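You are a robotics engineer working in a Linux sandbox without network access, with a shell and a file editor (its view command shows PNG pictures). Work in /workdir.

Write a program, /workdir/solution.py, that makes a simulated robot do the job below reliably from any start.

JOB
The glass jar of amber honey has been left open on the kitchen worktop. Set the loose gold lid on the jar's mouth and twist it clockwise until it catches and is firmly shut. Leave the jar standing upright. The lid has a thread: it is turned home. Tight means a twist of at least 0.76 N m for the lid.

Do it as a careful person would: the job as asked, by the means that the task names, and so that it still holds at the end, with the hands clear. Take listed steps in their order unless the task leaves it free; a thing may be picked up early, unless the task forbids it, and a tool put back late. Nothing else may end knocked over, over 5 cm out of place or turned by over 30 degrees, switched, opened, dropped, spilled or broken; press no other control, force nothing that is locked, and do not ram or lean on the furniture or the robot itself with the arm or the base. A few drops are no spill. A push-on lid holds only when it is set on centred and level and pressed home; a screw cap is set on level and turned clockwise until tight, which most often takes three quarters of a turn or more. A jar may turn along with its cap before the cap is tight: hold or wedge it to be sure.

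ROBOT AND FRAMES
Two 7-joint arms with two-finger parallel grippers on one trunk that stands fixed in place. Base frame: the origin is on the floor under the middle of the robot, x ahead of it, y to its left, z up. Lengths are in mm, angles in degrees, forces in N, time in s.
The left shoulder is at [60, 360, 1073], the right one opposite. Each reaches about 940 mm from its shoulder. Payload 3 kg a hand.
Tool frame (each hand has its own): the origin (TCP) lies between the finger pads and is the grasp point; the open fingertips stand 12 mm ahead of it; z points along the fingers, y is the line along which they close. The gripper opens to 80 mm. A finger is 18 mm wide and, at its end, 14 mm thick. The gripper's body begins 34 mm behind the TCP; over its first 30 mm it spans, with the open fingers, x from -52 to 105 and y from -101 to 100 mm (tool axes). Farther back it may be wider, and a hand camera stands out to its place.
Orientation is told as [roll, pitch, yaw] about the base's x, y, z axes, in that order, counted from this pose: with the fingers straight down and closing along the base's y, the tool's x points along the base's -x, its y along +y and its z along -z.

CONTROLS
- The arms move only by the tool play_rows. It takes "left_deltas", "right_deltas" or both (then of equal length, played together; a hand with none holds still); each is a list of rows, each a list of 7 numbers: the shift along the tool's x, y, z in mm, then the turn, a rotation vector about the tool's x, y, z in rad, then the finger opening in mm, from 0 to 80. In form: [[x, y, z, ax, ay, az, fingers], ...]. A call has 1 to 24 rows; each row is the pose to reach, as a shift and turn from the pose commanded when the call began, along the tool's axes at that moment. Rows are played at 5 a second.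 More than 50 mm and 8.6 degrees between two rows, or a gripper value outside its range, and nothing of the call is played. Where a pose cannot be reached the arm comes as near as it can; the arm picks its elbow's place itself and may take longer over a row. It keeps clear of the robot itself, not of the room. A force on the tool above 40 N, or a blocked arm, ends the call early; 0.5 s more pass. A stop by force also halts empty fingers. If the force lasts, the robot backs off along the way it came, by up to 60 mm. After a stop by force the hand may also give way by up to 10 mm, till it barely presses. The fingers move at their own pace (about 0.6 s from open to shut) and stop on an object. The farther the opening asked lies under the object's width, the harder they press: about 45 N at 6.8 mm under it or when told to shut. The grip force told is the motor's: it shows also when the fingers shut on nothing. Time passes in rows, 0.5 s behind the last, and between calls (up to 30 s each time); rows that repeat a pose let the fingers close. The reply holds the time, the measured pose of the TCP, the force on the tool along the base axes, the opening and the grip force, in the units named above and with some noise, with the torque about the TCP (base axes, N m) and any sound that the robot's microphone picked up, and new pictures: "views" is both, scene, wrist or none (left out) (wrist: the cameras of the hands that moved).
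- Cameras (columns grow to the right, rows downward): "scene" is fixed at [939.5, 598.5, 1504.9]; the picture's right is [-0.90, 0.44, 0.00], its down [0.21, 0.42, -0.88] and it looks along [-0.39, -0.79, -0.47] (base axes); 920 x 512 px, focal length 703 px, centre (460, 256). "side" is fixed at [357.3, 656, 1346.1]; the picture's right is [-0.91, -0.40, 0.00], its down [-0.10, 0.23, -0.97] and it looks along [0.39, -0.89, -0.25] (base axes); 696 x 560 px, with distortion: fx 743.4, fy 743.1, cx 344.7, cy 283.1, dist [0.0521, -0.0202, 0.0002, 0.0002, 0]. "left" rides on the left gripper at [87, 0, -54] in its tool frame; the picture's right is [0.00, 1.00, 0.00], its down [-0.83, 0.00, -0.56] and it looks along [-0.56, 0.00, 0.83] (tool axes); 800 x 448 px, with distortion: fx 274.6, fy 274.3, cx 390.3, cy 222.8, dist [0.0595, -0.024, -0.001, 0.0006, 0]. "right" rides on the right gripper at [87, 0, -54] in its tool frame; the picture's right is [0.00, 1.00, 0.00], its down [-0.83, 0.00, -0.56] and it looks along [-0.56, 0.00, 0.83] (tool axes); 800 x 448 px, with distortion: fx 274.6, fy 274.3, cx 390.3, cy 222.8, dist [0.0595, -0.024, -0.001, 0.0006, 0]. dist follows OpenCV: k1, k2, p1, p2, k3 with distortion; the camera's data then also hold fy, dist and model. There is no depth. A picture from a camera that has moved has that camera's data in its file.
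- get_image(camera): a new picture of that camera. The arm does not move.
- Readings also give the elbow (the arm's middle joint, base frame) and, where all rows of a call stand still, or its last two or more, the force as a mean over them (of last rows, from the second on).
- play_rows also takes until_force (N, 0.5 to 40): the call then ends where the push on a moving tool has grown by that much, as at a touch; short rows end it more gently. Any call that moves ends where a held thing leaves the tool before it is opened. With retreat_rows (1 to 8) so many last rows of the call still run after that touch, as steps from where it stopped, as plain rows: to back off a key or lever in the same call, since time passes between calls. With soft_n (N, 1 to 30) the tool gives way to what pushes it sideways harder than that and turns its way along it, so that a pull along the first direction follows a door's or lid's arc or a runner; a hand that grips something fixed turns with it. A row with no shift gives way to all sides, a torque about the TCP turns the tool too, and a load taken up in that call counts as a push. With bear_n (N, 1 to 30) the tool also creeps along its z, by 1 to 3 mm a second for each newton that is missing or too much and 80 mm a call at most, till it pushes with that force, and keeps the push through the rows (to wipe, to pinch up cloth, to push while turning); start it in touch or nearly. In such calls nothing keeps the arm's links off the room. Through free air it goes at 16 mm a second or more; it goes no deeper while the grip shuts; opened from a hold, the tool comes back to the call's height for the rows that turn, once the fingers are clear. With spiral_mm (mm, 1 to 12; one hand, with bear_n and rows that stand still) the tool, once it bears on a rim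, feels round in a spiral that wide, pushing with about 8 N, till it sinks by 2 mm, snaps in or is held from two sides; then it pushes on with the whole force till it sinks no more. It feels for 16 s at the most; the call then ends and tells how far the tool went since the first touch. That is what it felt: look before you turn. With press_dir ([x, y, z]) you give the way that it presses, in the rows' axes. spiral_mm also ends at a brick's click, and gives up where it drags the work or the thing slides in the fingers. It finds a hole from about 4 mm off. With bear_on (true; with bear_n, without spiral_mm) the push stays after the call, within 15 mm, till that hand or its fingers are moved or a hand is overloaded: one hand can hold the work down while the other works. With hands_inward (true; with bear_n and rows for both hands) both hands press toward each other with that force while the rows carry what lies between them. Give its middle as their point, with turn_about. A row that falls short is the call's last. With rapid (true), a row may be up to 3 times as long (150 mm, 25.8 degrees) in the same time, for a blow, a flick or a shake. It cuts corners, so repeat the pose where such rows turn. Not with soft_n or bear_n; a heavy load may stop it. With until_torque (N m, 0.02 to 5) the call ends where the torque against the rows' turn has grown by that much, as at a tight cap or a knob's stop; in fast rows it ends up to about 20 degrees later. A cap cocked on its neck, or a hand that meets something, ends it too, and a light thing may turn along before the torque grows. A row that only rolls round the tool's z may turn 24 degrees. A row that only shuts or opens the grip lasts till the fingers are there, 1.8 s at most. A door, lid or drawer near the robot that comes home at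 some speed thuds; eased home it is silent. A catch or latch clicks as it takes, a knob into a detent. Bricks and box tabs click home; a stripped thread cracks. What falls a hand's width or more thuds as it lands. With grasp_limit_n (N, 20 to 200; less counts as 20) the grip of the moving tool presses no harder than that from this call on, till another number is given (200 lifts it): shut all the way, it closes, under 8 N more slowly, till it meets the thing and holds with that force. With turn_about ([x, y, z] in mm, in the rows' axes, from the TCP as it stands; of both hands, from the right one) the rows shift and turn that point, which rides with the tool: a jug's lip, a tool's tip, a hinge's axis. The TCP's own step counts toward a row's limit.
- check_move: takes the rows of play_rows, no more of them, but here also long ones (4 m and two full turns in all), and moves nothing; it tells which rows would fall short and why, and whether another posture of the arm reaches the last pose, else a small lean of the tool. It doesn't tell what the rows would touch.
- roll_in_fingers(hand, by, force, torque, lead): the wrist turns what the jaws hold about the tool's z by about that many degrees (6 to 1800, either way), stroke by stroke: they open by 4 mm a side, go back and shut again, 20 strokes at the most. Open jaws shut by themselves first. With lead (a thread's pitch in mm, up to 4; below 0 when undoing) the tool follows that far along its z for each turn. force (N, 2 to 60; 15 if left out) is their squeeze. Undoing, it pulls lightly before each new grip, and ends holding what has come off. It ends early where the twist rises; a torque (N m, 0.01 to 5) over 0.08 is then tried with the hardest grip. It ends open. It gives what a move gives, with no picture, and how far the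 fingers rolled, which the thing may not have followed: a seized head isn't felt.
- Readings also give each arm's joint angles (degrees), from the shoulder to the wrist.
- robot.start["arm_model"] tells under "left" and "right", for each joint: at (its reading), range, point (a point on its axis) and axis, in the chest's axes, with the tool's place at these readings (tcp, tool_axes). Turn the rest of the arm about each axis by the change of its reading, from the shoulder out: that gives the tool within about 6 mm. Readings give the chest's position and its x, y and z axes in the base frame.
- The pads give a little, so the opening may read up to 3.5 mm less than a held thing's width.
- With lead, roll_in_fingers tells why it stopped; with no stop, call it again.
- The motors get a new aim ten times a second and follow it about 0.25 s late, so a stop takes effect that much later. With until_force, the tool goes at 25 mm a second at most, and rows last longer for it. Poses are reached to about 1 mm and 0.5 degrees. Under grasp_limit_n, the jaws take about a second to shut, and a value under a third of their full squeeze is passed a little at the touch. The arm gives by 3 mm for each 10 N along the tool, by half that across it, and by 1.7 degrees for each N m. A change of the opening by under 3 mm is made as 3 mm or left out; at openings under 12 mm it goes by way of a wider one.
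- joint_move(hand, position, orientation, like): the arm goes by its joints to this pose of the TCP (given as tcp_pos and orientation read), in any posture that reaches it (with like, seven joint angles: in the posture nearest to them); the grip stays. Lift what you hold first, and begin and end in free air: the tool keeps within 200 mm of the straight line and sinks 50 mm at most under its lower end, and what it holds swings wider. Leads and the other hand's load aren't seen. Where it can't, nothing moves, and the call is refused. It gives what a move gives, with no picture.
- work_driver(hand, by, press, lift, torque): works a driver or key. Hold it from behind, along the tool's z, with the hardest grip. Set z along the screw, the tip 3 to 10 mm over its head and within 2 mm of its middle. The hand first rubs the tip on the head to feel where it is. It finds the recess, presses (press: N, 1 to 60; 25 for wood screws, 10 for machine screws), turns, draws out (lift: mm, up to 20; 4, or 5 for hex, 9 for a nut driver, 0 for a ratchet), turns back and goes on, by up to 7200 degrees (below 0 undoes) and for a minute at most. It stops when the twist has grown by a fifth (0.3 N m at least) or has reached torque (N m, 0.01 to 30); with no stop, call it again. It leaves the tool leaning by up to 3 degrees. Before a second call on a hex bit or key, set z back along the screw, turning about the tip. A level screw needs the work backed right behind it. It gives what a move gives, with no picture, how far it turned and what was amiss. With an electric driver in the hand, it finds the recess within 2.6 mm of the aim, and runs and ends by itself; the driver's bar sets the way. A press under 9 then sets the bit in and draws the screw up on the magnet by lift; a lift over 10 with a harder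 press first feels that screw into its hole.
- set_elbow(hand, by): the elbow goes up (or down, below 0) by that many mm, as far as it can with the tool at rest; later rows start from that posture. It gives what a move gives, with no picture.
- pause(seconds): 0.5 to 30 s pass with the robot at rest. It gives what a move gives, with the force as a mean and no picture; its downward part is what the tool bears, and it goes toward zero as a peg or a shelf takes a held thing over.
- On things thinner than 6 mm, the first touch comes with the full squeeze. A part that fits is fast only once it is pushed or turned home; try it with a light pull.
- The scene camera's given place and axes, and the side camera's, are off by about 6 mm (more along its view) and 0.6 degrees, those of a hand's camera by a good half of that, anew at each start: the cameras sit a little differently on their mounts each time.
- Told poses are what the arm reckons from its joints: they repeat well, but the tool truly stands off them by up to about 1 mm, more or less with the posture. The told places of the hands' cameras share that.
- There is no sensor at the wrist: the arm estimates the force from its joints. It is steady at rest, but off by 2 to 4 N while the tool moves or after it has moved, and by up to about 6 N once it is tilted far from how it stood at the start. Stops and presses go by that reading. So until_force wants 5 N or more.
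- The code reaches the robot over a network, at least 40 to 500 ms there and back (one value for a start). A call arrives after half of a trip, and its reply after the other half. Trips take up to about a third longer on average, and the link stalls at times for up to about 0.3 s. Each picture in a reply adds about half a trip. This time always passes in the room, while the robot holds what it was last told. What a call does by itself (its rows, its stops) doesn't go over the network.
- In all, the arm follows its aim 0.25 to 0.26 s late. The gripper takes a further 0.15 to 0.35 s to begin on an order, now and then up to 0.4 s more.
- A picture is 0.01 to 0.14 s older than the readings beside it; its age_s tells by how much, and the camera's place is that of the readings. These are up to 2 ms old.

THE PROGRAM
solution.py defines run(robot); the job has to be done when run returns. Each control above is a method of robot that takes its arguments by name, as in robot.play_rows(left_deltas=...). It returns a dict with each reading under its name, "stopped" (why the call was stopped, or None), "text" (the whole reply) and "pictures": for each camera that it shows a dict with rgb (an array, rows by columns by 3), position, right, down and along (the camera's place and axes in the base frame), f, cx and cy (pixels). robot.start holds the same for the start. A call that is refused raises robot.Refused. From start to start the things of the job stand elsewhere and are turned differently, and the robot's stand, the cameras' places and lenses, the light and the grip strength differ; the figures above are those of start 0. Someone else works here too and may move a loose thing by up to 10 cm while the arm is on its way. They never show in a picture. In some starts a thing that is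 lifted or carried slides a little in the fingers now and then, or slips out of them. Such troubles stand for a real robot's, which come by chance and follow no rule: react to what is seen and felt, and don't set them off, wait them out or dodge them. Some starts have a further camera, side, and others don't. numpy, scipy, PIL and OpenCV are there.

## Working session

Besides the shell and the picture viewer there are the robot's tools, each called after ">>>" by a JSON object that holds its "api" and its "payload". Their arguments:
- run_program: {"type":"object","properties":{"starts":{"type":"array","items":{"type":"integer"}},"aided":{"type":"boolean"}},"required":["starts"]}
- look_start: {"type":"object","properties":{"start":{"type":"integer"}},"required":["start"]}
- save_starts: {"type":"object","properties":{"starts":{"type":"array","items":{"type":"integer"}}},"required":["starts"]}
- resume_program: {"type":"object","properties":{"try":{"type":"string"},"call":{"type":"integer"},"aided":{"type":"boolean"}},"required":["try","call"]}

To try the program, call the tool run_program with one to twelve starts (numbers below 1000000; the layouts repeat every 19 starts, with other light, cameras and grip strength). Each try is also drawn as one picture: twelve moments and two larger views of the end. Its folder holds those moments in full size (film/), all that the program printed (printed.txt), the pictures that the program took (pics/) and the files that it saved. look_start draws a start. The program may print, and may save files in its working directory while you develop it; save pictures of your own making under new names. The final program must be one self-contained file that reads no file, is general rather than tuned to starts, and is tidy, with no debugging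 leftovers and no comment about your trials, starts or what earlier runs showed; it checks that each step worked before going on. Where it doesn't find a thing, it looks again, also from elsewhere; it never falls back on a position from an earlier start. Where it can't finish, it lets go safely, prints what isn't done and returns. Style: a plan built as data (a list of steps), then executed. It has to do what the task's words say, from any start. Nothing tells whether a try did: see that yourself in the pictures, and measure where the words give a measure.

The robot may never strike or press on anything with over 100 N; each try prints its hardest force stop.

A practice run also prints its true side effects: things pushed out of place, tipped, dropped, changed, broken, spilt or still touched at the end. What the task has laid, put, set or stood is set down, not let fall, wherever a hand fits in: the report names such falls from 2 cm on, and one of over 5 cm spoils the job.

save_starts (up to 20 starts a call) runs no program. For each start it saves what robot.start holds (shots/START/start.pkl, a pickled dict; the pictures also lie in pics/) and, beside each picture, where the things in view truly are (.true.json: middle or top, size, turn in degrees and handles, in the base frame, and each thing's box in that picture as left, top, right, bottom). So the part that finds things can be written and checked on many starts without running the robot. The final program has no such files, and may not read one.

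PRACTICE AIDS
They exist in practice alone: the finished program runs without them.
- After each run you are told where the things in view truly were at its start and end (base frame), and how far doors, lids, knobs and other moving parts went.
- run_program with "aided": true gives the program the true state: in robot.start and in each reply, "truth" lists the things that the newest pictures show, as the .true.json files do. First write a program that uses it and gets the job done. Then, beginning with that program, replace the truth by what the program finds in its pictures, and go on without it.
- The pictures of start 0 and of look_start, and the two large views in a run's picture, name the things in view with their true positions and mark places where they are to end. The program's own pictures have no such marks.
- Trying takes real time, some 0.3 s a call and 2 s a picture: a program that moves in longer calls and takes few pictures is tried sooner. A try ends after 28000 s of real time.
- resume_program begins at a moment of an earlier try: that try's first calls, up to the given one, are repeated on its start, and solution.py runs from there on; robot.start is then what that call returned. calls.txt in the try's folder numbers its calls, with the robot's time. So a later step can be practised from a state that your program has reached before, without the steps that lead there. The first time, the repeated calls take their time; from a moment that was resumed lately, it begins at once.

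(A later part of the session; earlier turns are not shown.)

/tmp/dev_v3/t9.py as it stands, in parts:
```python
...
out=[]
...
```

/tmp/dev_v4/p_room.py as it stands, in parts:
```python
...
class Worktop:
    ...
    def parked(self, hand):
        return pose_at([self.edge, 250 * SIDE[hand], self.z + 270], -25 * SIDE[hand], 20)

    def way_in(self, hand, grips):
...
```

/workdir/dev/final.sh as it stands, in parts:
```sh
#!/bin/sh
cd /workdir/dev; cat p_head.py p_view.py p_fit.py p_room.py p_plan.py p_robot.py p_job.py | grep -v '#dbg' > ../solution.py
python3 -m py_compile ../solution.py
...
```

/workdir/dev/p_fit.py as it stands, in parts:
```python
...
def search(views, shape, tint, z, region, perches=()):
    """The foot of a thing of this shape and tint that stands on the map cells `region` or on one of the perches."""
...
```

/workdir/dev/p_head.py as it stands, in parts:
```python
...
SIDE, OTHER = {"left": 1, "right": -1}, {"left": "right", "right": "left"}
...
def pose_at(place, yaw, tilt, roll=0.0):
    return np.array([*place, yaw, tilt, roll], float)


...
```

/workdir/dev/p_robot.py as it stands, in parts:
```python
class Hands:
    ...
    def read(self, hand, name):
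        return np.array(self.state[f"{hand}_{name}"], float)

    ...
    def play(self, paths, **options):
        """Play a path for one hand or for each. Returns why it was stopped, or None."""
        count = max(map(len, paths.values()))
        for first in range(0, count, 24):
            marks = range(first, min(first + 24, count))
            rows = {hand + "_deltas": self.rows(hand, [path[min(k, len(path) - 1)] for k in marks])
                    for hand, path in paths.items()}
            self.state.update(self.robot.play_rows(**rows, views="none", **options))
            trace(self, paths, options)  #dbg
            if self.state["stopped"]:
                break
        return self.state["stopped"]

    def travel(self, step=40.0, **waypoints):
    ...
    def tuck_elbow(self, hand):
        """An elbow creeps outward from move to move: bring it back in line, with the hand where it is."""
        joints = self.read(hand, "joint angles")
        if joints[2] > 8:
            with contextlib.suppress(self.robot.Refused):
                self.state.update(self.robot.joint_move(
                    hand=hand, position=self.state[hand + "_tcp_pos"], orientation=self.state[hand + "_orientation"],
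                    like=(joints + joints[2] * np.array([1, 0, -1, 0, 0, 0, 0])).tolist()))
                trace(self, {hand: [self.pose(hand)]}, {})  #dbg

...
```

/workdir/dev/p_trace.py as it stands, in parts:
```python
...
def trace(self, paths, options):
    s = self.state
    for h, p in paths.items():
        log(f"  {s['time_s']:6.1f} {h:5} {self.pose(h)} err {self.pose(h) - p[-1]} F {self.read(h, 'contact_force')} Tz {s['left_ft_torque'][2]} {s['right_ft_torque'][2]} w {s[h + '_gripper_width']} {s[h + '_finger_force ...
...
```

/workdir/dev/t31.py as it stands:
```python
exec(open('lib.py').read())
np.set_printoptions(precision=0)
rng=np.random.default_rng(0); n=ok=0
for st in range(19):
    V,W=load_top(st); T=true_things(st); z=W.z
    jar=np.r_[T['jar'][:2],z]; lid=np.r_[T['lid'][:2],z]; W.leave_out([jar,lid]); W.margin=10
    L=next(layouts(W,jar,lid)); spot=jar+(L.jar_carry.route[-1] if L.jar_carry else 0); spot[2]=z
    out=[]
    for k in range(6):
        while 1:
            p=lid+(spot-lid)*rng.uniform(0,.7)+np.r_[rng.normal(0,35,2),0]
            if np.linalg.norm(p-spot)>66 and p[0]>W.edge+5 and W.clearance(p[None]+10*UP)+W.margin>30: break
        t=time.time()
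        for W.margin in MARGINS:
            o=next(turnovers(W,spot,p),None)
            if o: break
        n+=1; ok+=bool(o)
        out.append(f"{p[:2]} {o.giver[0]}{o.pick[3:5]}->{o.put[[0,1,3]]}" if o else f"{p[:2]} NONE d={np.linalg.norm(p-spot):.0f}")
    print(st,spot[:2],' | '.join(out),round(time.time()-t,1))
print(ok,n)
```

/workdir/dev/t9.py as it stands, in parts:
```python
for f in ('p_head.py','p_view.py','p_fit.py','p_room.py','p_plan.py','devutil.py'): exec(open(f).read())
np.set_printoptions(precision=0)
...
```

>>> {"api": "run_program", "payload": {"starts": [9,0,5,3,16,8], "aided": true}}

```text
start 9: the program ran to its end; ended at 358 s after 159 calls; force stops 0; side effects: none; picture: runs/033_start9/film.png
truly, at the start (base frame, mm): honey jar middle [798.0, -79.0, 958.0], turned 23.0 degrees; lid middle [888.0, 230.0, 1111.0], turned -100.0 degrees; shelf stable milk carton middle [888.0, 230.0, 1011.0], turned -100.0 degrees; lid middle [662.0, 40.0, 917.0], turned 90.0 degrees
truly, at the end (base frame, mm): honey jar middle [698.0, -41.0, 958.0], turned 21.0 degrees; lid middle [888.0, 230.0, 1111.0], turned -100.0 degrees; lid middle [698.0, -41.0, 1003.0], turned -123.0 degrees; shelf stable milk carton middle [888.0, 230.0, 1011.0], turned -100.0 degrees; tumbler middle [882.0, -330.0, 956.0], turned 90.0 degrees; lid middle [1010.0, -270.0, 1030.0], turned -80.0 degrees; cocoa tin middle [1010.0, -270.0, 973.0], turned -80.0 degrees
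truly, parts that move: kettle lid turns from 0 (shut) to 82 (open) degrees: -0 at the start, -0 to -0 on the way, -0 at the end; kettle switch turns from 0 (shut) to 14 (open) degrees: 0 at the start, 0 to 0 on the way, 0 at the end; kitchen unit cupboard door turns from 0 (shut) to 94 (open) degrees: 0 at the start, 0 to 0 on the way, 0 at the end
hollow False
Could not see that the lid lies right side up: injected: now on its back.
hollow True
The jar stands upright, and its lid is shut with a twist of 1.21 N m.

start 0: the program ran to its end; ended at 357 s after 155 calls; force stops 0; side effects: none; picture: runs/033_start0/film.png
truly, at the start (base frame, mm): honey jar middle [755.0, -74.0, 958.0], turned 10.0 degrees; lid middle [888.0, 230.0, 1111.0], turned -100.0 degrees; shelf stable milk carton middle [888.0, 230.0, 1011.0], turned -100.0 degrees; lid middle [822.0, 40.0, 917.0], turned 90.0 degrees
truly, at the end (base frame, mm): honey jar middle [696.0, -69.0, 958.0], turned 9.0 degrees; lid middle [696.0, -69.0, 1003.0], turned -127.0 degrees; lid middle [888.0, 230.0, 1111.0], turned -100.0 degrees; shelf stable milk carton middle [888.0, 230.0, 1011.0], turned -100.0 degrees
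truly, parts that move: kettle lid turns from 0 (shut) to 82 (open) degrees: -0 at the start, -0 to -0 on the way, -0 at the end; kettle switch turns from 0 (shut) to 14 (open) degrees: 0 at the start, 0 to 0 on the way, 0 at the end
hollow False
Could not see that the lid lies right side up: injected: now on its back.
hollow True
The jar stands upright, and its lid is shut with a twist of 1.23 N m.

start 5: the program ran to its end; ended at 161 s after 67 calls; force stops 0; side effects: honey/cap is still touched; picture: runs/033_start5/film.png
truly, at the start (base frame, mm): honey jar middle [600.0, -65.0, 958.0], turned 179.0 degrees; lid middle [738.0, 230.0, 1111.0], turned -100.0 degrees; wall cupboard light button middle [833.0, 400.0, 1406.0], slid to -0.0 (shut 0.0, open 2.0); shelf stable milk carton middle [738.0, 230.0, 1011.0], turned -100.0 degrees; tumbler middle [719.0, -330.0, 956.0], turned 90.0 degrees; lid middle [847.0, -270.0, 1030.0], turned -80.0 degrees; lid middle [499.0, 40.0, 917.0], turned 90.0 degrees; kettle lid middle [928.0, 65.0, 1125.0], turned to -0.0 degrees (shut 0.0, open 82.0); cocoa tin middle [847.0, -270.0, 973.0], turned -80.0 degrees
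truly, at the end (base frame, mm): honey jar middle [600.0, -65.0, 958.0], turned 179.0 degrees; lid middle [555.0, 119.0, 1082.0], turned 179.0 degrees; lid middle [738.0, 230.0, 1111.0], turned -100.0 degrees; shelf stable milk carton middle [738.0, 230.0, 1011.0], turned -100.0 degrees; kettle switch middle [831.0, 13.0, 948.0], turned to 0.0 degrees (shut 0.0, open 14.0); kettle lid middle [928.0, 65.0, 1125.0], turned to -0.0 degrees (shut 0.0, open 82.0); kettle middle [928.0, 37.0, 1024.0], turned -90.0 degrees; kettle base middle [928.0, 68.0, 921.0], turned -90.0 degrees; wall cupboard light button middle [833.0, 400.0, 1406.0], slid to -0.0 (shut 0.0, open 2.0)
truly, parts that move: wall cupboard light button slides from 0 (shut) to 2 (open) mm: -0 at the start, -0 to -0 on the way, -0 at the end; kettle lid turns from 0 (shut) to 82 (open) degrees: -0 at the start, -0 to -0 on the way, -0 at the end; kettle switch turns from 0 (shut) to 14 (open) degrees: 0 at the start, 0 to 0 on the way, 0 at the end; kitchen unit cupboard door turns from 0 (shut) to 94 (open) degrees: 0 at the start, 0 to 0 on the way, 0 at the end
hollow False
Could not see that the lid lies right side up: a hand fell short of its goal.
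Could not take the hands clear: row 1 steps farther than a row can; nothing moved.
Could not take the hands clear: row 1 steps farther than a row can; nothing moved.
Could not take the hands clear: row 1 steps farther than a row can; nothing moved.
Could not take the hands clear: row 1 steps farther than a row can; nothing moved.
Could not take the hands clear: row 1 steps farther than a row can; nothing moved.
Could not take the hands clear: row 1 steps farther than a row can; nothing moved.
Not done: take the hands clear; survey the worktop; find the jar and the lid; see that the lid lies right side up; choose where to work; bring the lid within reach of the left hand; bring the jar within reach of both hands; hold the jar; bring the lid over the jar; set the lid on the mouth; see that the lid sits level; turn the lid until it catches; tighten the lid; let go of the jar; see that the shut jar stands.

start 3: the program ran to its end; ended at 485 s after 217 calls; force stops 0; side effects: none; picture: runs/033_start3/film.png
truly, at the start (base frame, mm): honey jar middle [803.0, 113.0, 958.0], turned -7.0 degrees; lid middle [788.0, 230.0, 1111.0], turned -100.0 degrees; shelf stable milk carton middle [788.0, 230.0, 1011.0], turned -100.0 degrees; lid middle [680.0, 140.0, 917.0], turned 90.0 degrees
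truly, at the end (base frame, mm): honey jar middle [649.0, -42.0, 958.0], turned -10.0 degrees; lid middle [788.0, 230.0, 1111.0], turned -100.0 degrees; lid middle [649.0, -42.0, 1003.0], turned -167.0 degrees; shelf stable milk carton middle [788.0, 230.0, 1011.0], turned -100.0 degrees
truly, parts that move: kettle lid turns from 0 (shut) to 82 (open) degrees: -0 at the start, -0 to -0 on the way, -0 at the end; kettle switch turns from 0 (shut) to 14 (open) degrees: 0 at the start, 0 to 0 on the way, 0 at the end; kitchen unit cupboard door turns from 0 (shut) to 94 (open) degrees: 0 at the start, 0 to 0 on the way, 0 at the end
hollow False
Could not see that the lid lies right side up: the move was stopped: stopped in row 17 (right hand): the arm was blocked (forearm on something outside); the commanded pose is now the measured one.
hollow True
Could not see that the lid lies right side up: the move was stopped: stopped in row 18 (right hand): the arm was blocked; the commanded pose is now the measured one.
Could not take the hands clear: the move was stopped: stopped in row 6 (right hand): the arm was blocked (forearm on something outside); the commanded pose is now the measured one.
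Could not take the hands clear: the move was stopped: stopped in row 5 (right hand): the arm was blocked (forearm on something outside); the commanded pose is now the measured one.
hollow False
Could not see that the lid lies right side up: injected: now on its back.
hollow False
The jar stands upright, and its lid is shut with a twist of 1.17 N m.

start 16: the program ran to its end; ended at 277 s after 129 calls; force stops 0; side effects: honey/cap on the floor; picture: runs/033_start16/film.png
truly, at the start (base frame, mm): honey jar middle [851.0, -103.0, 958.0], turned 119.0 degrees; lid middle [838.0, 230.0, 1111.0], turned -100.0 degrees; shelf stable milk carton middle [838.0, 230.0, 1011.0], turned -100.0 degrees; lid middle [730.0, 143.0, 917.0], turned 90.0 degrees
truly, at the end (base frame, mm): honey jar middle [851.0, -103.0, 958.0], turned 119.0 degrees; lid middle [838.0, 230.0, 1111.0], turned -100.0 degrees; shelf stable milk carton middle [838.0, 230.0, 1011.0], turned -100.0 degrees; tumbler middle [950.0, -227.0, 956.0], turned 90.0 degrees
truly, parts that move: kettle lid turns from 0 (shut) to 82 (open) degrees: -0 at the start, -0 to -0 on the way, -0 at the end; kettle switch turns from 0 (shut) to 14 (open) degrees: 0 at the start, 0 to 0 on the way, 0 at the end
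hollow False
Could not see that the lid lies right side up: the move was stopped: stopped in row 17 (left hand): the held thing left the tool; the commanded pose is now the measured one.
Could not find the jar and the lid: the lid is not to be seen.
Could not find the jar and the lid: the lid is not to be seen.
Could not find the jar and the lid: the lid is not to be seen.
Could not find the jar and the lid: the lid is not to be seen.
Could not find the jar and the lid: the lid is not to be seen.
Could not find the jar and the lid: the lid is not to be seen.
Not done: find the jar and the lid; see that the lid lies right side up; choose where to work; bring the lid within reach of the left hand; bring the jar within reach of both hands; hold the jar; bring the lid over the jar; set the lid on the mouth; see that the lid sits level; turn the lid until it catches; tighten the lid; let go of the jar; see that the shut jar stands.

start 8: the program ran to its end; ended at 452 s after 221 calls; force stops 0; side effects: none; picture: runs/033_start8/film.png
truly, at the start (base frame, mm): honey jar middle [791.0, 65.0, 958.0], turned 39.0 degrees; lid middle [788.0, 230.0, 1111.0], turned -100.0 degrees; lid middle [570.0, 40.0, 917.0], turned 90.0 degrees; shelf stable milk carton middle [788.0, 230.0, 1011.0], turned -100.0 degrees; tumbler middle [790.0, -330.0, 956.0], turned 90.0 degrees
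truly, at the end (base frame, mm): honey jar middle [651.0, -40.0, 958.0], turned 38.0 degrees; lid middle [788.0, 230.0, 1111.0], turned -100.0 degrees; lid middle [651.0, -40.0, 1003.0], turned -167.0 degrees; shelf stable milk carton middle [788.0, 230.0, 1011.0], turned -100.0 degrees; tumbler middle [790.0, -330.0, 956.0], turned 90.0 degrees; lid middle [918.0, -270.0, 1030.0], turned -80.0 degrees
truly, parts that move: kettle lid turns from 0 (shut) to 82 (open) degrees: -0 at the start, -0 to -0 on the way, -0 at the end; kettle switch turns from 0 (shut) to 14 (open) degrees: 0 at the start, 0 to 0 on the way, 0 at the end; kitchen unit cupboard door turns from 0 (shut) to 94 (open) degrees: 0 at the start, 0 to 0 on the way, 0 at the end
hollow False
Could not see that the lid lies right side up: the move was stopped: stopped in row 18 (right hand): the arm was blocked (forearm on something outside); the commanded pose is now the measured one.
hollow True
Could not see that the lid lies right side up: the move was stopped: stopped in row 17 (right hand): the arm was blocked (forearm on something outside); the commanded pose is now the measured one.
Could not take the hands clear: the move was stopped: stopped in row 5 (right hand): the arm was blocked (forearm on something outside); the commanded pose is now the measured one.
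Could not take the hands clear: the move was stopped: stopped in row 5 (right hand): the arm was blocked (forearm on something outside); the commanded pose is now the measured one.
hollow False
Could not see that the lid lies right side up: injected: now on its back.
hollow False
The jar stands upright, and its lid is shut with a twist of 1.23 N m.
```

```bash
cd /workdir/runs; for s in 5 3; do echo "#### $s"; grep -B16 -A7 -m1 "^Could" 033_start$s/trace.txt | cut -c1-205| sed 's/Tz.*w /w /'; done; echo; echo 16;  grep -B6 -A3 -m1 "^Could" 033_start16/trace.txt | cut -c1-205| sed 's/Tz.*w /w /'
```

```text
#### 5
    47.6 left  [499.4  42.2 925.3   0.1  -0.    0. ] err [ 0.1  0.4  0.1  0.1 -0.   0. ] F [ 1.6 -0.3  1.1] w 79.6 0.1 E [ 193  304 1366] J [  6  12  30 128  -9  42  43] 
    49.4 left  [499.5  42.1 925.1  -0.2  -0.    0. ] err [ 0.1 -0.1 -0.2 -0.3  0.   0. ] F [ 1.9 -0.8  0. ] w 58.5 41.7 E [ 193  304 1366] J [  6  12  30 128  -9  41  42] 
    55.4 left  [ 564.3   -0.2 1140.2   90.    -5.4    2.4] err [ -0.7  -0.2   0.   -0.   84.6 -42.6] F [ 0.7  0.1 -0.9] w 58.5 42.1 E [ 151  249 1366] J [ 75  14 -46  96  16  75 116] 
    59.4 left  [ 565.2    1.2 1140.1   90.   -90.2   45.3] err [ 0.2  1.2 -0.1  0.  -0.2  0.3] F [ 0.9  0.7 -1.2] w 58.5 41.8 E [ 162  302 1378] J [ 54   7 -37 124 105  79  95] 
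    64.9 right [ 564.6 -188.3 1140.1  -90.1  -21.    10.8] err [  -0.4 -132.3   -0.1   -0.1   69.   -34.2] F [-0.4 -1.3 -1.2] w 80.1 0.0 E [  65 -329 1398] J [ -9 -14  22 127  29  54  86] 
    68.5 right [ 564.9  -55.7 1140.9  -89.9  -90.2   45. ] err [-0.1  0.3  0.7  0.1 -0.2 -0. ] F [ 1.8 -1.7 -1.5] w 80.1 0.0 E [ 161 -341 1383] J [  3   4  10 126  98  80   4] 
    71.1 right [ 565.4  -15.9 1140.   -90.3  -90.1   44.9] err [ 0.4  0.1 -0.2 -0.3 -0.1 -0.1] F [ 0.3 -2.2 -0.8] w 80.1 0.0 E [ 168 -332 1380] J [  6   6  12 124 101  76   4] 
    72.8 right [ 565.7  -15.8 1140.5  -90.3  -90.1   44.9] err [0.3 0.1 0.5 0.  0.  0. ] F [ 1.9 -0.7 -0.9] w 57.4 41.2 E [ 168 -332 1380] J [  6   5  12 124 101  76   4] 
    73.8 left  [ 564.8    1.  1139.9   90.2  -90.1   45.3] err [0.1 0.1 0.  0.  0.  0. ] F [ 1.2 -0.2 -1.4] w 79.4 0.1 E [ 162  302 1378] J [ 54   7 -36 124 105  79  95] 
    78.4 left  [ 566.7  199.6 1140.6   89.9   -0.2   -0.2] err [ 1.7 -0.4  0.4 -0.1 -0.2 -0.2] F [ 1.1 -0.7  0.5] w 79.4 0.0 E [ 118  367 1394] J [ 59  -7 -40 114  -5  71 111] 
    79.2 left  [ 566.7  199.6 1140.6   89.9   -0.2   -0.2] err [0. 0. 0. 0. 0. 0.] F [ 1.2 -0.6  0.6] w 79.4 0.0 E [ 118  366 1394] J [ 59  -7 -40 114  -5  71 111] 
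    84.8 left  [ 474.6  247.8 1180.3  -19.3   18.6    0.2] err [-0.4 -2.2  0.1  5.7 -1.4  0.2] F [ 1.1  0.  -0.8] w 79.4 0.0 E [  20  538 1344] J [ 62 -45 -37 140 -32  62  21] 
    85.8 left  [ 474.9  249.5 1181.2  -24.8   20.5    0.2] err [-0.1 -0.5  1.   0.2  0.5  0.2] F [1.9 0.8 0. ] w 79.4 0.0 E [  21  552 1334] J [ 63 -47 -39 140 -34  61  16] 
    92.6 right [ 560.9   47.1 1125.8  -48.1    0.    -0.3] err [  5.9 -72.9 182.6 -48.1   0.   -0.3] F [-0.8 -0.3  1.1] w 57.4 41.8 E [ 119 -134 1301] J [-84 -41 101  87  40  86  64] 
   TEXT ['right hand out of reach, approached as far as the arm can: row 9 (row 9: the arm would meet the other arm; short by 12.0 mm and 0.0 degrees)']
    96.1 right [ 555.   120.2 1098.8   -0.1   -0.    -0.1] err [  0.    0.2 155.6  -0.1  -0.   -0.1] F [-1.   0.9  0.6] w 57.4 41.6 E [ 184 -185 1319] J [-115  -28  153   79   12   76   38] 
Could not see that the lid lies right side up: a hand fell short of its goal
== take the hands clear
   101.6 right [ 557.8   65.6 1121.3  -35.8    0.2    0.4] err [  2.8 -54.4 178.1 -35.8   0.2   0.4] F [ 0.5 -3.   0.2] w 57.4 41.3 E [ 153 -196 1340] J [-101  -24  132   87   18   76   66] 
   TEXT ['right hand out of reach, approached as far as the arm can: row 8 (row 8: the arm would meet the other arm; short by 19.0 mm and 0.0 degrees)']
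   104.5 right [ 556.1  120.6 1092.    -0.1   -0.2   -0.1] err [  1.1   0.6 148.8  -0.1  -0.2  -0.1] F [0.7 0.2 0.8] w 57.4 42.2 E [ 192 -192 1320] J [-120  -27  160   80   10   75   39] 
   TEXT ['right hand out of reach, approached as far as the arm can: row 1 (row 1: the arm would meet the other arm; short by 4.0 mm and 0.0 degrees)']
   105.3 right [ 556.1  120.4 1092.    -0.1   -0.2   -0.1] err [  0.   -0.2 169.8   0.    0.    0. ] F [0.6 0.2 0.7] w 57.4 42.1 E [ 192 -192 1320] J [-120  -27  160   80   10   75   39] 
Could not take the hands clear: row 1 steps farther than a row can; nothing moved
#### 3
    63.2 left  [ 610.3    0.4 1139.9   90.3  -80.1   45.2] err [-0.7  0.4 -0.1  0.3 -0.1  0.2] F [-1.6  0.7  0. ] w 58.7 34.8 E [ 208  300 1358] J [ 29  15 -13 109  92  80 102] 
    68.7 right [ 610.8 -189.5 1140.2  -90.2  -21.    10.7] err [  -0.2 -132.1    0.2   -0.2   69.   -34.3] F [1.1 1.  0.3] w 80.0 0.1 E [ 112 -342 1395] J [ -1  -5  14 119  24  54  88] 
    72.6 right [ 610.   -56.7 1140.2  -89.8  -90.1   45.1] err [-1.   0.7  0.2  0.2 -0.1  0.1] F [-1.   0.8 -1.3] w 80.0 0.0 E [ 198 -340 1368] J [  3  11   8 118  96  80   6] 
    75.3 right [ 611.5  -17.9 1140.7  -89.7  -90.    45.1] err [ 0.5 -0.5  0.7  0.3  0.   0.1] F [-0.3  1.8  0.1] w 80.0 0.1 E [ 205 -330 1364] J [  6  12  11 115  98  76   6] 
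    77.2 right [ 611.6  -17.9 1140.8  -89.8  -90.    45.1] err [ 0.1  0.   0.1 -0.1  0.  -0. ] F [-0.1  1.7  0.1] w 57.5 35.4 E [ 205 -330 1364] J [  6  12  11 115  98  76   6] 
    78.9 left  [ 610.5    0.1 1139.8   90.4  -80.    45.1] err [ 0.  -0.1  0.   0.   0.   0. ] F [-2.   0.7 -0.3] w 79.6 0.0 E [ 208  300 1358] J [ 29  15 -13 109  92  80 102] 
    83.5 left  [ 635.9  196.2 1164.8   90.     0.2   -0.2] err [ 0.3 -0.8  0.2 -0.   0.2 -0.2] F [-0.9 -0.7 -0.7] w 79.6 0.0 E [ 170  318 1377] J [ 35   7 -20  97   2  77 104] 
    84.4 left  [ 635.9  196.2 1164.8   90.     0.2   -0.2] err [0. 0. 0. 0. 0. 0.] F [-0.9 -0.5 -0.6] w 79.6 0.0 E [ 170  318 1377] J [ 35   7 -20  96   2  77 104] 
    89.9 left  [ 520.4  247.  1180.4  -19.4   19.2   -0.1] err [-0.6 -3.   0.4  5.6 -0.8 -0.1] F [ 0.7 -0.4  1. ] w 79.6 0.0 E [  32  484 1374] J [ 55 -33 -36 134 -23  56  12] 
    91.0 left  [ 521.1  250.6 1179.3  -24.8   19.8   -0.2] err [ 0.1  0.6 -0.7  0.2 -0.2 -0.2] F [-1.3  0.  -0.1] w 79.6 0.0 E [  33  492 1371] J [ 56 -34 -38 135 -23  55   6] 
    96.6 right [ 607.    18.2 1125.4  -48.2   -0.1   -0.3] err [  6.  -41.8 182.4 -48.2  -0.1  -0.3] F [ 1.1  0.6 -0.5] w 57.5 34.7 E [ 204 -242 1341] J [ 45  20 -13  83   4  77  80] 
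   100.5 right [600.4  60.9 943.2  -0.3  -0.    0. ] err [-0.6  0.9  0.2 -0.3 -0.   0. ] F [-0.4  2.5  0.3] w 57.5 35.0 E [ 240 -210 1301] J [41 31 -4 94  2 55 37] 
   102.4 right [600.6  61.1 925.7  -0.3   0.1   0.2] err [0.2 0.2 3.7 0.  0.1 0.2] F [-1.7  0.9  5.4] w 57.5 34.9 E [ 244 -207 1295] J [41 33 -4 94  3 53 37] 
   104.2 right [600.7  61.1 925.7  -0.3  -0.    0. ] err [ 0.1  0.   0.  -0.  -0.1 -0.2] F [-0.3  1.8 -0.2] w 80.0 0.1 E [ 244 -206 1295] J [41 33 -4 94  3 54 37] 
   TEXT ['the right forearm leant on something, up to 36 N']
   109.0 right [ 523.1 -228.5 1173.3   21.9   17.4    0.4] err [ 2.1 21.5 -6.7 -3.1 -2.6  0.4] F [ 1.6  2.5 -0.4] w 80.0 0.1 E [  16 -402 1394] J [ 28 -25 -11 134  -4  53  -3] stopped in row
Could not see that the lid lies right side up: the move was stopped: stopped in row 17 (right hand): the arm was blocked (forearm on something outside); the commanded pose is now the measured one
== take the hands clear
   110.0 right [ 523.  -228.3 1173.3   21.9   17.4    0.3] err [-0.1  0.2  0.  -0.  -0.  -0.1] F [ 1.9  2.9 -0.7] w 80.0 0.0 E [  16 -402 1394] J [ 28 -25 -11 134  -4  53  -3] 
   TEXT ['the right forearm leant on something, up to 10 N']
   111.7 right [ 520.9 -250.4 1180.    25.    19.8   -0.1] err [-0.1 -0.4 -0.  -0.  -0.2 -0.1] F [ 0.3  2.4 -0.5] w 80.0 0.0 E [   3 -412 1390] J [ 28 -28 -14 136  -4  52  -9] 
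== survey the worktop
   114.2 left  [ 499.3  170.3 1250.2   -0.2   10.2    0. ] err [-0.7  0.3  0.2 -0.2  0.2  0. ] F [-0.8  0.2 -0.4] w 79.6 0.0 E [  57  421 1394] J [ 55 -23 -24 116 -15  76  34] 
   114.2 right [ 499.5 -170.2 1250.3    0.2   10.1    0. ] err [-0.5 -0.2  0.3  0.2  0.1  0. ] F [0.5 0.4 0.8] w 80.0 0.0 E [  31 -374 1398] J [ 25 -20   0 116  -4  75  26] 

16
    49.2 left  [725.2 145.4 954.3   0.1  10.3  -0.3] err [ 0.1 -0.1  0.   0.   0.   0. ] F [ 0.3 -0.2 -0.6] w 80.1 0.0 E [ 280  318 1310] J [  6  29  14  99 -14  44  28] 
    51.6 left  [730.7 145.7 926.6  -0.2  10.2   0. ] err [-0.4  0.4  0.8 -0.2  0.2  0. ] F [-1.  -0.8 -0.3] w 80.1 0.1 E [ 293  315 1297] J [  6  32  14  98 -16  42  28] 
    53.5 left  [730.5 145.7 926.5  -0.1   9.8   0. ] err [-0.2  0.  -0.1  0.1 -0.4  0. ] F [-0.5 -1.2 -0.7] w 58.5 41.8 E [ 294  315 1296] J [  6  32  14  98 -15  42  28] 
    59.1 left  [ 665.2    0.4 1139.1   89.8   -0.1   -0.2] err [  0.2   0.4  -0.3  -0.2  79.9 -45.2] F [0.1 1.1 0.7] w 58.5 41.9 E [ 247  236 1310] J [ 37  29  -8  68   4  83 118] 
   TEXT ['heard: thud']
    63.1 left  [ 664.5   -1.2 1139.3   90.4  -79.7   45.1] err [-0.5 -1.2 -0.1  0.4  0.3  0.1] F [ 0.1 -0.8  1.1] w 1
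Could not see that the lid lies right side up: the move was stopped: stopped in row 17 (left hand): the held thing left the tool; the commanded pose is now the measured one
== take the hands clear
   TEXT ['heard: thud']
    64.9 left  [ 664.7   -0.9 1139.    90.4  -79.7   45.1] err [ 0.2  0.3 -0.3  0.   0.   0. ] F [ 0.  -0.5  1.5] w 79.6 0.0 E [ 256  318 1330] J [  9  23   8  97  86  77 106] 
```

View /workdir/runs/033_start3/film.png

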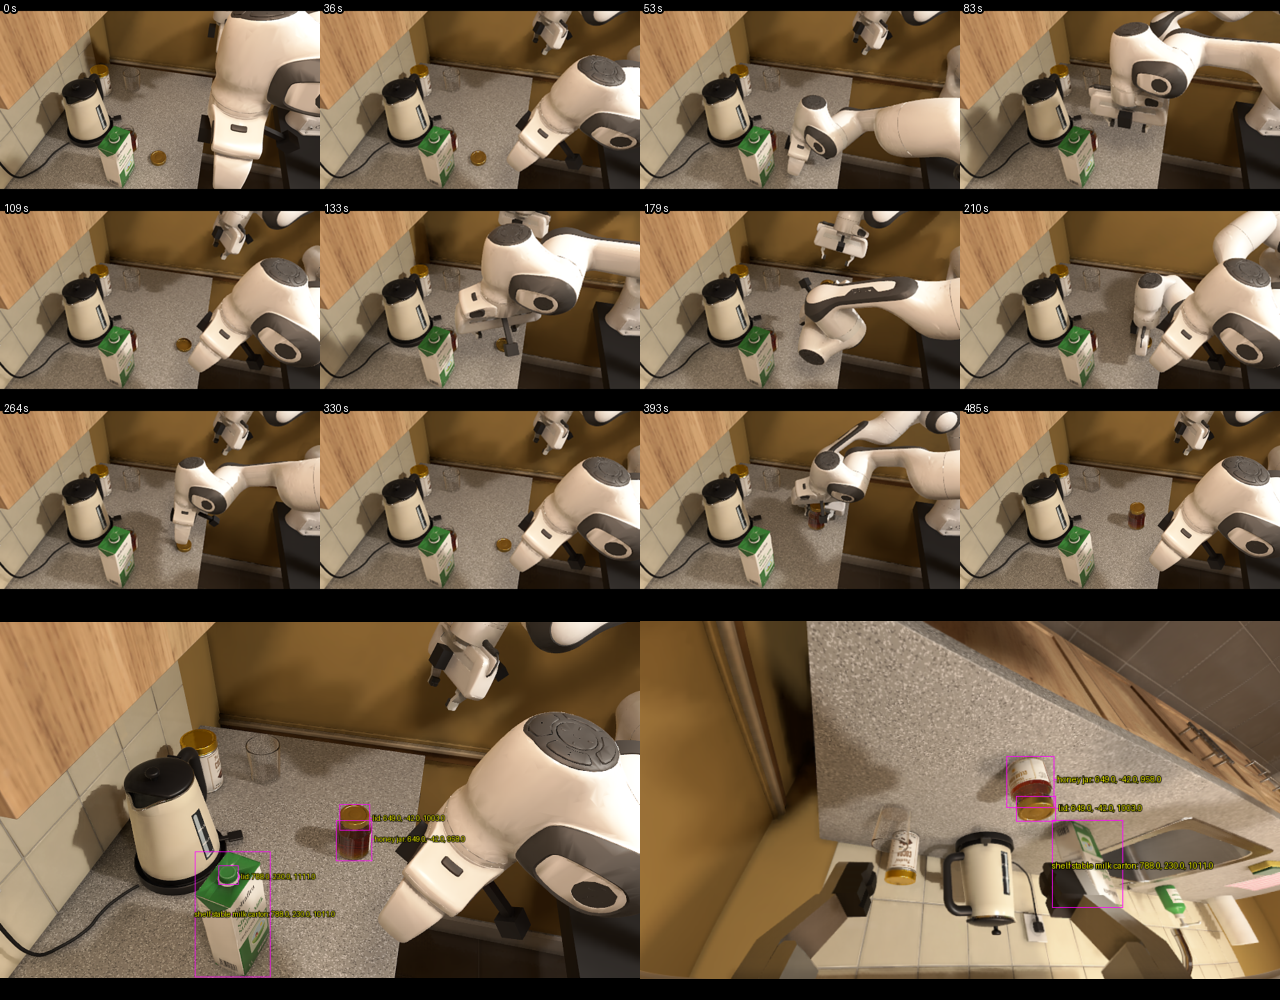

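```bash
cd /workdir/dev; cat > elb.py <<'EOF'
import sys,glob,re,os,numpy as np
for pre in sys.argv[1:]:
  for d in sorted(glob.glob(f'/workdir/runs/{pre}*')):
    T=open(d+'/trace.txt').read().split('\n'); E={'left':[],'right':[]}; edge=None
    for l in T:
        m=re.search(r'^ +([\d.]+) (left|right) .* E \[([^\]]*)\] J \[([^\]]*)\]',l)
        if m: E[m[2]].append([float(m[1])]+[float(x) for x in (m[3]+' '+m[4]).split()])
        m=re.search(r'^survey \S+ (\S+)',l)
        if m: edge=m[1]
    R=np.array(E['right']);L=np.array(E['left'])
    print(os.path.basename(d),edge,'R',R[R[:,2].argmin()].astype(int),'L',L[L[:,2].argmax()].astype(int), [l[:70] for l in T if 'leant' in l][:1])
EOF
python3 elb.py 024_ 032_ 033_ 030_
```

```text
024_start200 575.0 R [  63  243 -361 1344   -4   20    9  126  100   70   33] L [  20   33  353 1398    4  -19    6  128    9   52  -19] []
024_start201 575.0 R [  58   45 -364 1399   12  -17    0  127    6   51  -17] L [  21   43  364 1399   11  -18    0  129    6   50  -17] []
024_start202 625.0 R [ 117  297 -370 1297   -5   32    8  107   87   77   42] L [  75   88  352 1398    7  -10    3  120    7   50  -19] []
024_start203 519.0 R [  54  -11 -369 1392   10  -27    2  136    7   52  -17] L [  20  -19  375 1389   12  -29    1  136    6   54  -15] []
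024_start204 475.0 R [ 171  -55 -369 1378    8  -35    5  142    9   54  -17] L [  55  -50  378 1380   11  -34    2  141    7   55  -15] []
024_start205 575.0 R [  51   46 -368 1399   14  -17   -3  128    5   50  -16] L [  18   46  354 1399    5  -17    5  128    8   50  -19] []
024_start206 575.0 R [  69  328 -368 1260   -3   40    5   92   79   86   47] L [  23   40  355 1399    6  -18    5  129    8   50  -19] []
024_start207 625.0 R [ 129  295 -358 1299    0   32    2  107   89   79   42] L [  83   88  352 1398    6  -10    4  119    8   52  -19] []
024_start208 477.0 R [ 177  -53 -369 1379    8  -35    5  142    8   53  -16] L [  19    4  372 1395   13  -25    0  129    8   63  -33] []
024_start209 625.0 R [  63  296 -366 1298   -4   32    6  107   87   77   42] L [  22   86  350 1398    4  -10    6  120    8   50  -19] []
024_start210 575.0 R [  52  339 -373 1243   -6   44    9   87   77   84   50] L [  26   35  355 1399    6  -19    5  128    8   51  -18] []
024_start211 577.0 R [  65  270 -364 1323   -4   26    6  117   89   77   38] L [  22   42  361 1399    9  -18    2  128    7   50  -18] []
032_start0 625.0 R [ 327  321 -379 1268   -7   39    9   96   77   84   46] L [ 303   90  353 1398    8   -9    2  119    7   51  -19] []
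032_start1 575.0 R [ 210  339 -364 1243   -2   44    5   86   79   85   50] L [ 190   42  359 1399    8  -18    2  129    7   50  -18] []
032_start10 575.0 R [ 316   41 -361 1399   10  -18    1  129    7   50  -18] L [  22   40  365 1399   12  -18    0  129    6   50  -17] []
032_start12 623.0 R [ 160  298 -374 1297   -7   32   10  107   86   76   42] L [ 454   88  354 1398    9  -10    1  120    7   51  -19] []
032_start2 577.0 R [  60   46 -363 1399   11  -17    0  128    7   50  -18] L [  23   41  364 1399   11  -18    0  128    6   50  -18] []
032_start3 519.0 R [  23   -3 -376 1393   13  -26   -1  135    5   52  -16] L [ 139   -6  359 1393    6  -26    5  135    9   52  -18] []
032_start5 473.0 R [ 316  -55 -375 1378   10  -36    3  142    7   54  -16] L [ 306  -56  370 1378    8  -36    4  142    9   54  -17] []
032_start7 575.0 R [  75  269 -366 1324   -4   25    7  118   89   77   38] L [  26   42  367 1399   13  -18   -2  128    5   50  -16] []
032_start8 521.0 R [ 221   -9 -370 1392   10  -27    2  136    7   51  -16] L [  97   -1  374 1393   12  -26    0  135    6   51  -16] []
033_start0 625.0 R [ 199   96 -362 1398   21   -9  -11  118    4   51  -17] L [  72  261  360 1330   -9   24   22  101   89   76  101] []
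033_start16 575.0 R [  98   44 -360 1399    9  -17    2  128    7   50  -18] L [  73   45  362 1399   10  -17    1  127    6   51  -17] []
033_start3 519.0 R [ 227    1 -414 1390   28  -28  -14  136   -4   51   -8] L [ 201   32  498 1368   57  -36  -38  135  -24   55    7] ["   TEXT ['the right forearm leant on something, up to 36 N']"]
033_start5 475.0 R [  23  -53 -375 1379   10  -35    3  141    7   55  -16] L [  85   21  552 1334   63  -47  -39  140  -34   61   16] []
033_start8 521.0 R [ 209   10 -414 1391   30  -27  -15  135   -5   52   -6] L [ 189   28  484 1374   54  -34  -35  135  -21   54    4] ["   TEXT ['the right forearm leant on something, up to 37 N']"]
033_start9 627.0 R [   2   24 -355 1398   14  -20    9  116    0   75   23] L [  70  262  360 1329   -9   24   23  100   89   75  101] []
030_start1 575.0 R [ 168  215 -372 1360  -27   16   46  112   89   58   10] L [ 191   51  385 1399   25  -18  -13  127    0   50  -13] []
030_start13 517.0 R [  27  -17 -369 1390   10  -28    2  137    7   52  -16] L [ 105    3  409 1391   26  -27  -13  135   -2   52  -10] []
030_start14 473.0 R [ 301  -54 -378 1378   11  -35    2  142    7   54  -15] L [ 187  -53  395 1377   16  -36   -2  143    3   53  -13] []
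030_start2 577.0 R [ 239  329 -378 1257   -6   41    9   92   76   84   48] L [ 207   53  384 1399   26  -17  -13  127    1   51  -13] []
```

```bash
cd /workdir/runs; grep -l "out of reach" */trace.txt | cut -d/ -f1 | tr '\n' ' '; cd /workdir/dev; python3 - <<'EOF'
def sub(f,a,b):
    s=open(f).read(); assert s.count(a)==1,(f,a,s.count(a)); open(f,'w').write(s.replace(a,b))
sub('p_robot.py','if joints[2] > 8:','if abs(joints[2]) > 8:')
sub('p_robot.py','An elbow creeps outward from move to move','An elbow creeps sideways from move to move')
sub('p_robot.py','''            if self.state["stopped"]:
                break
        return self.state["stopped"]
''','''            if self.state["stopped"] or "out of reach" in self.state["text"]:
                return self.state["stopped"] or "a pose is out of reach"
        return None
''')
sub('p_room.py','''        return pose_at([self.edge, 250 * SIDE[hand], self.z + 270], -25 * SIDE[hand], 20)
''','''        """High over the worktop's front; any nearer to the shoulder, the elbow would swing out."""
        return pose_at([max(self.edge, 600), 250 * SIDE[hand], self.z + 270], -25 * SIDE[hand], 20)
''')
EOF
python3 t9.py | cut -c1-200;  python3 t31.py | cut -c1-330
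```

```text
011_start1 018_start12 018_start13 021_start7 030_start2 031_start1 031_start13 031_start2 033_start5 0 625.0 jar [755. -74.] lid [822.  40.] hold [695. -75. 962. -95. -82.   0.] pick [-15.  22.   0.] carry ('right', array([ 0., 10.,  0.]), array([-30.,   2.,  18.])) [ 16. 105.  48.] 1.6
1 575.0 jar [726. -59.] lid [730. 106.] hold [726. -64. 960. -85. -82.   0.] pick [-15.  22.   0.] carry None [24. 45.  0.] 1.2
2 575.0 jar [ 799. -131.] lid [730.  71.] hold [645. -75. 960. -95. -82.   0.] pick [ 0. 22.  0.] carry ('right', array([ 0., 10.,  0.]), array([-77.,  30.,  18.])) [ 21. 115.  29.] 1.4
3 521.0 jar [803. 113.] lid [680. 140.] hold [651. -45. 961. -95. -82.   0.] pick [ 0. 22.  0.] carry ('left', array([45., 20.,  0.]), array([-76., -76.,  18.])) [ 24. 100.   2.] 1.8
4 575.0 jar [806.  76.] lid [688.  40.] hold [705. -75. 961. -85. -82.   0.] pick [-60.  22.   0.] carry ('right', array([15., 40.,  0.]), array([-18., -96.,  18.])) [24. 29. 35.] 0.8
5 477.0 jar [600. -65.] lid [499.  40.] hold [ 599.  -70.  961. -105.  -82.    0.] pick [-75.  22.   0.] carry None [24. 12.  0.] 0.6
6 573.0 jar [823.  55.] lid [730.  -2.] hold [643. -75. 961. -95. -82.   0.] pick [-90.  22.   0.] carry ('right', array([15., 40.,  0.]), array([ -22., -161.,   18.])) [20. 56. 35.] 1.3
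7 575.0 jar [ 705. -181.] lid [768.  40.] hold [645. -75. 960. -95. -82.   0.] pick [-30.  22.   0.] carry ('right', array([0., 0., 0.]), array([-30.,  56.,  18.])) [ 18. 103.  60.] 2.2
8 525.0 jar [791.  65.] lid [570.  40.] hold [625. -75. 959. -95. -82.   0.] pick [-75.  22.   0.] carry ('right', array([30., 30.,  0.]), array([-83., -68.,  18.])) [24. 34. 35.] 0.8
9 625.0 jar [798. -79.] lid [662.  40.] hold [695. -75. 962. -95. -82.   0.] pick [-75.  22.   0.] carry ('right', array([ 0., 20.,  0.]), array([-52.,   4.,  18.])) [24. 45. 58.] 0.7
10 575.0 jar [757. -52.] lid [786.  40.] hold [ 644.  -75.  960. -105.  -82.    0.] pick [-15.  22.   0.] carry ('right', array([ 0., 10.,  0.]), array([-56.,  -9.,  18.])) [ 20. 120.  38.] 1.8
11 575.0 jar [ 835. -115.] lid [730. 125.] hold [705. -75. 960. -85. -82.   0.] pick [-15.  22.   0.] carry ('right', array([ 0., 20.,  0.]), array([-65.,  22.,  18.])) [20. 58. 37.] 1.6
12 625.0 jar [843. -86.] lid [849.  40.] hold [695. -75. 961. -95. -82.   0.] pick [-15.  30.   0.] carry ('right', array([ 0., 30.,  0.]), array([-74.,   8.,  18.])) [ 17. 121.  48.] 1.7
13 523.0 jar [ 748. -163.] lid [680.  90.] hold [653. -75. 962. -95. -82.   0.] pick [-15.  22.   0.] carry ('right', array([ 0., 20.,  0.]), array([-48.,  46.,  18.])) [24. 89. 67.] 1.6
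14 475.0 jar [755.  -7.] lid [571.  40.] hold [605. -75. 960. -95. -82.   0.] pick [-75.  22.   0.] carry ('right', array([ 0., 20.,  0.]), array([-75., -32.,  18.])) [24. 42. 31.] 0.8
15 575.0 jar [ 881. -119.] lid [730.  86.] hold [705. -75. 960. -85. -82.   0.] pick [-15.  22.   0.] carry ('right', array([ 0., 40.,  0.]), array([-88.,  24.,  18.])) [23. 64. 42.] 1.4
16 575.0 jar [ 851. -103.] lid [730. 143.] hold [705. -75. 960. -85. -82.   0.] pick [ 0. 22.  0.] carry ('right', array([ 0., 30.,  0.]), array([-73.,  16.,  18.])) [24. 60. 47.] 1.5
17 625.0 jar [ 801. -155.] lid [861.  40.] hold [695. -75. 962. -95. -82.   0.] pick [-15.  30.   0.] carry ('right', array([ 0., 10.,  0.]), array([-53.,  42.,  18.])) [ 10. 129.  33.] 1.6
18 475.0 jar [ 626. -100.] lid [531.  40.] hold [545. -75. 961. -95. -82.   0.] pick [-75.  22.   0.] carry ('right', array([0., 0., 0.]), array([-40.,  15.,  18.])) [24. 22. 32.] 0.7
0 [695. -70.] [761.  13.] r[15. 10.]->[705. 120.   0.] | [802.  51.] r[15. 30.]->[705. 120.   0.] | [801. -31.] r[60. 20.]->[705. 120.   0.] | [787.  15.] r[75. 20.]->[705. 120.   0.] | [832.  12.] r[75. 30.]->[705. 120.   0.] | [788.  43.] r[15. 30.]->[705. 120.   0.] 0.3
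1 [726. -59.] [732.   9.] l[-75.  30.]->[655.  60. -15.] | [721.  21.] l[-75.  30.]->[655.  60. -15.] | [735.  35.] l[-60.  20.]->[655.  60. -15.] | [724.  77.] l[45.  0.]->[655.  60. -15.] | [685. 118.] l[0. 0.]->[655.  60. -15.] | [756.  47.] l[-75.  10.]->[655.  60. -15.] 0.1
2 [645. -70.] [728.  52.] l[15. 10.]->[655.  60. -45.] | [771.  75.] l[15. 20.]->[655.  60. -45.] | [716.  70.] l[0. 0.]->[655.  60. -45.] | [724.  53.] l[15. 10.]->[655.  60. -45.] | [665.  92.] l[15.  0.]->[655.  60. -45.] | [707.   5.] l[-105.   20.]->[655.  60. -45.] 0.1
3 [651. -40.] [722. 137.] l[30. 30.]->[601.  60. -30.] | [680. 151.] l[ 0. 10.]->[601.  60. -30.] | [649. 148.] l[0. 0.]->[601.  60. -30.] | [637.  47.] l[-60.  30.]->[601.  60. -30.] | [735.  51.] l[ 0. 10.]->[601.  60. -30.] | [688.  71.] l[-75.   0.]->[601.  60. -30.] 0.1
4 [705. -70.] [670.  43.] l[-30.  10.]->[655.  60. -15.] | [743.  24.] l[-75.  20.]->[655.  60. -15.] | [708.   2.] l[-75.  30.]->[655.  60. -15.] | [708.  57.] l[-60.   0.]->[655.  60. -15.] | [654.  50.] l[-30.   0.]->[655.  60. -15.] | [674. -10.] l[-45.  30.]->[655.  60. -15.] 0.1
5 [600. -65.] [497.  46.] l[0. 0.]->[557.  60. -30.] | [538.  21.] l[-15.  10.]->[557.  60. -30.] | [533.  76.] l[-15.   0.]->[557.  60. -30.] | [511.  -5.] l[ 0. 10.]->[557.  60. -30.] | [512.  40.] l[-15.   0.]->[557.  60. -30.] | [502. -37.] l[ 0. 20.]->[557.  60. -15.] 0.1
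6 [643. -70.] [725.  31.] l[-90.  10.]->[653.  60. -45.] | [728.  17.] l[-90.  20.]->[653.  60. -45.] | [614.  15.] l[-60.  30.]->[653.  60. -45.] | [736.   4.] l[-90.  20.]->[653.  60. -45.] | [739. -17.] l[-90.  30.]->[653.  60. -45.] | [715.  -3.] l[-105.   20.]->[653.  60. -45.] 0.1
7 [645. -70.] [690. -15.] l[-105.   30.]->[655.  60. -45.] | [704. -30.] l[-105.   10.]->[655.  60. -45.] | [647.  25.] l[-60.  20.]->[655.  60. -45.] | [692. -23.] l[-120.   30.]->[655.  60. -45.] | [796.  46.] l[-15.  20.]->[655.  60. -45.] | [754.  58.] l[ 0. 20.]->[655.  60. -45.] 0.1
8 [625. -70.] [568.  -7.] l[-30.  30.]->[605.  60. -45.] | [569.  12.] l[-30.  20.]->[605.  60. -45.] | [575.  45.] l[-30.   0.]->[605.  60. -45.] | [566.  36.] l[-30.   0.]->[605.  60. -45.] | [556. -31.] l[-15.  30.]->[605.  60. -45.] | [540.  -6.] l[ 0. 10.]->[605.  60. -45.] 0.1
9 [695. -70.] [669. 114.] r[60. 10.]->[705. 120.   0.] | [693.  -3.] r[-60.  20.]->[705. 120.   0.] | [771.  32.] r[15. 20.]->[705. 120.   0.] | [651.  25.] r[-30.   0.]->[705. 120.   0.] | [717.  51.] r[45. 10.]->[705. 120.   0.] | [ 651. -143.] r[15. 10.]->[705. 120.   0.] 0.1
10 [645. -70.] [751. -35.] l[-15.  10.]->[655.  60. -45.] | [679.  31.] l[-75.  10.]->[655.  60. -45.] | [735. 100.] l[ 0. 10.]->[655.  60. -45.] | [737. -60.] r[45.  0.]->[655. 120.   0.] | [738. -44.] l[-105.   30.]->[655.  60. -45.] | [678.  61.] l[30.  0.]->[655.  60. -45.] 0.1
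11 [705. -70.] [707.  31.] l[45.  0.]->[655.  60. -15.] | [723.  96.] l[ 0. 10.]->[655.  60. -15.] | [812.  49.] l[15. 30.]->[655.  60. -15.] | [676.  33.] l[-30.   0.]->[655.  60. -15.] | [722.  30.] l[-60.   0.]->[655.  60. -15.] | [771.  76.] l[15. 10.]->[655.  60. -15.] 0.1
12 [695. -70.] [810.  -1.] r[60. 20.]->[705. 120.   0.] | [843.  -5.] NONE d=162 | [775.  29.] r[15. 20.]->[705. 120.   0.] | [736.  17.] NONE d=96 | [742.   7.] NONE d=90 | [797. -49.] NONE d=104 0.2
13 [653. -70.] [711.  49.] l[15.  0.]->[603.  60. -30.] | [533.   8.] l[0. 0.]->[603.  60. -30.] | [692.  67.] l[30. 10.]->[603.  60. -30.] | [719.  30.] l[-75.  10.]->[603.  60. -30.] | [677.   8.] l[-75.  20.]->[603.  60. -30.] | [635.  36.] l[-45.  10.]->[603.  60. -30.] 0.1
14 [605. -70.] [558.  41.] l[-30.   0.]->[555.  60. -45.] | [576.  10.] l[-60.  30.]->[555.  60. -45.] | [513.  -2.] l[ 0. 10.]->[555.  60. -45.] | [632.  19.] l[-75.  20.]->[555.  60. -45.] | [525.  22.] l[-15.   0.]->[555.  60. -45.] | [588.  89.] l[-30.   0.]->[555.  60. -45.] 0.1
15 [705. -70.] [661.  59.] l[-30.   0.]->[655.  60. -15.] | [685.  48.] l[-45.   0.]->[655.  60. -15.] | [713.  66.] l[45.  0.]->[655.  60. -15.] | [755. -25.] NONE d=67 | [761.  61.] l[15. 10.]->[655.  60. -15.] | [692.  65.] l[-45.   0.]->[655.  60. -15.] 0.1
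16 [705. -70.] [691.  63.] l[-45.   0.]->[655.  60. -15.] | [707.  91.] l[30.  0.]->[655.  60. -15.] | [688.  93.] l[-15.   0.]->[655.  60. -15.] | [740.  24.] l[-75.  20.]->[655.  60. -15.] | [684.  22.] l[-45.  20.]->[655.  60. -15.] | [730.  59.] l[-90.  10.]->[655.  60. -15.] 0.1
17 [695. -70.] [808. -11.] r[60. 20.]->[705. 120.   0.] | [853.  88.] NONE d=224 | [759. -21.] NONE d=80 | [861. -24.] r[60. 30.]->[705. 120.   0.] | [731.  17.] r[30. 10.]->[705. 120.   0.] | [787. -49.] NONE d=94 0.2
18 [545. -70.] [542.  10.] l[-75.  30.]->[555.  60. -60.] | [517.  54.] l[-45.   0.]->[555.  60. -60.] | [522.  40.] l[-45.  10.]->[555.  60. -60.] | [527.  60.] l[-45.   0.]->[555.  60. -60.] | [496.  -5.] l[-45.  30.]->[555.  60. -60.] | [500.  91.] l[-15.   0.]->[555.  60. -60.] 0.1
106 114
```

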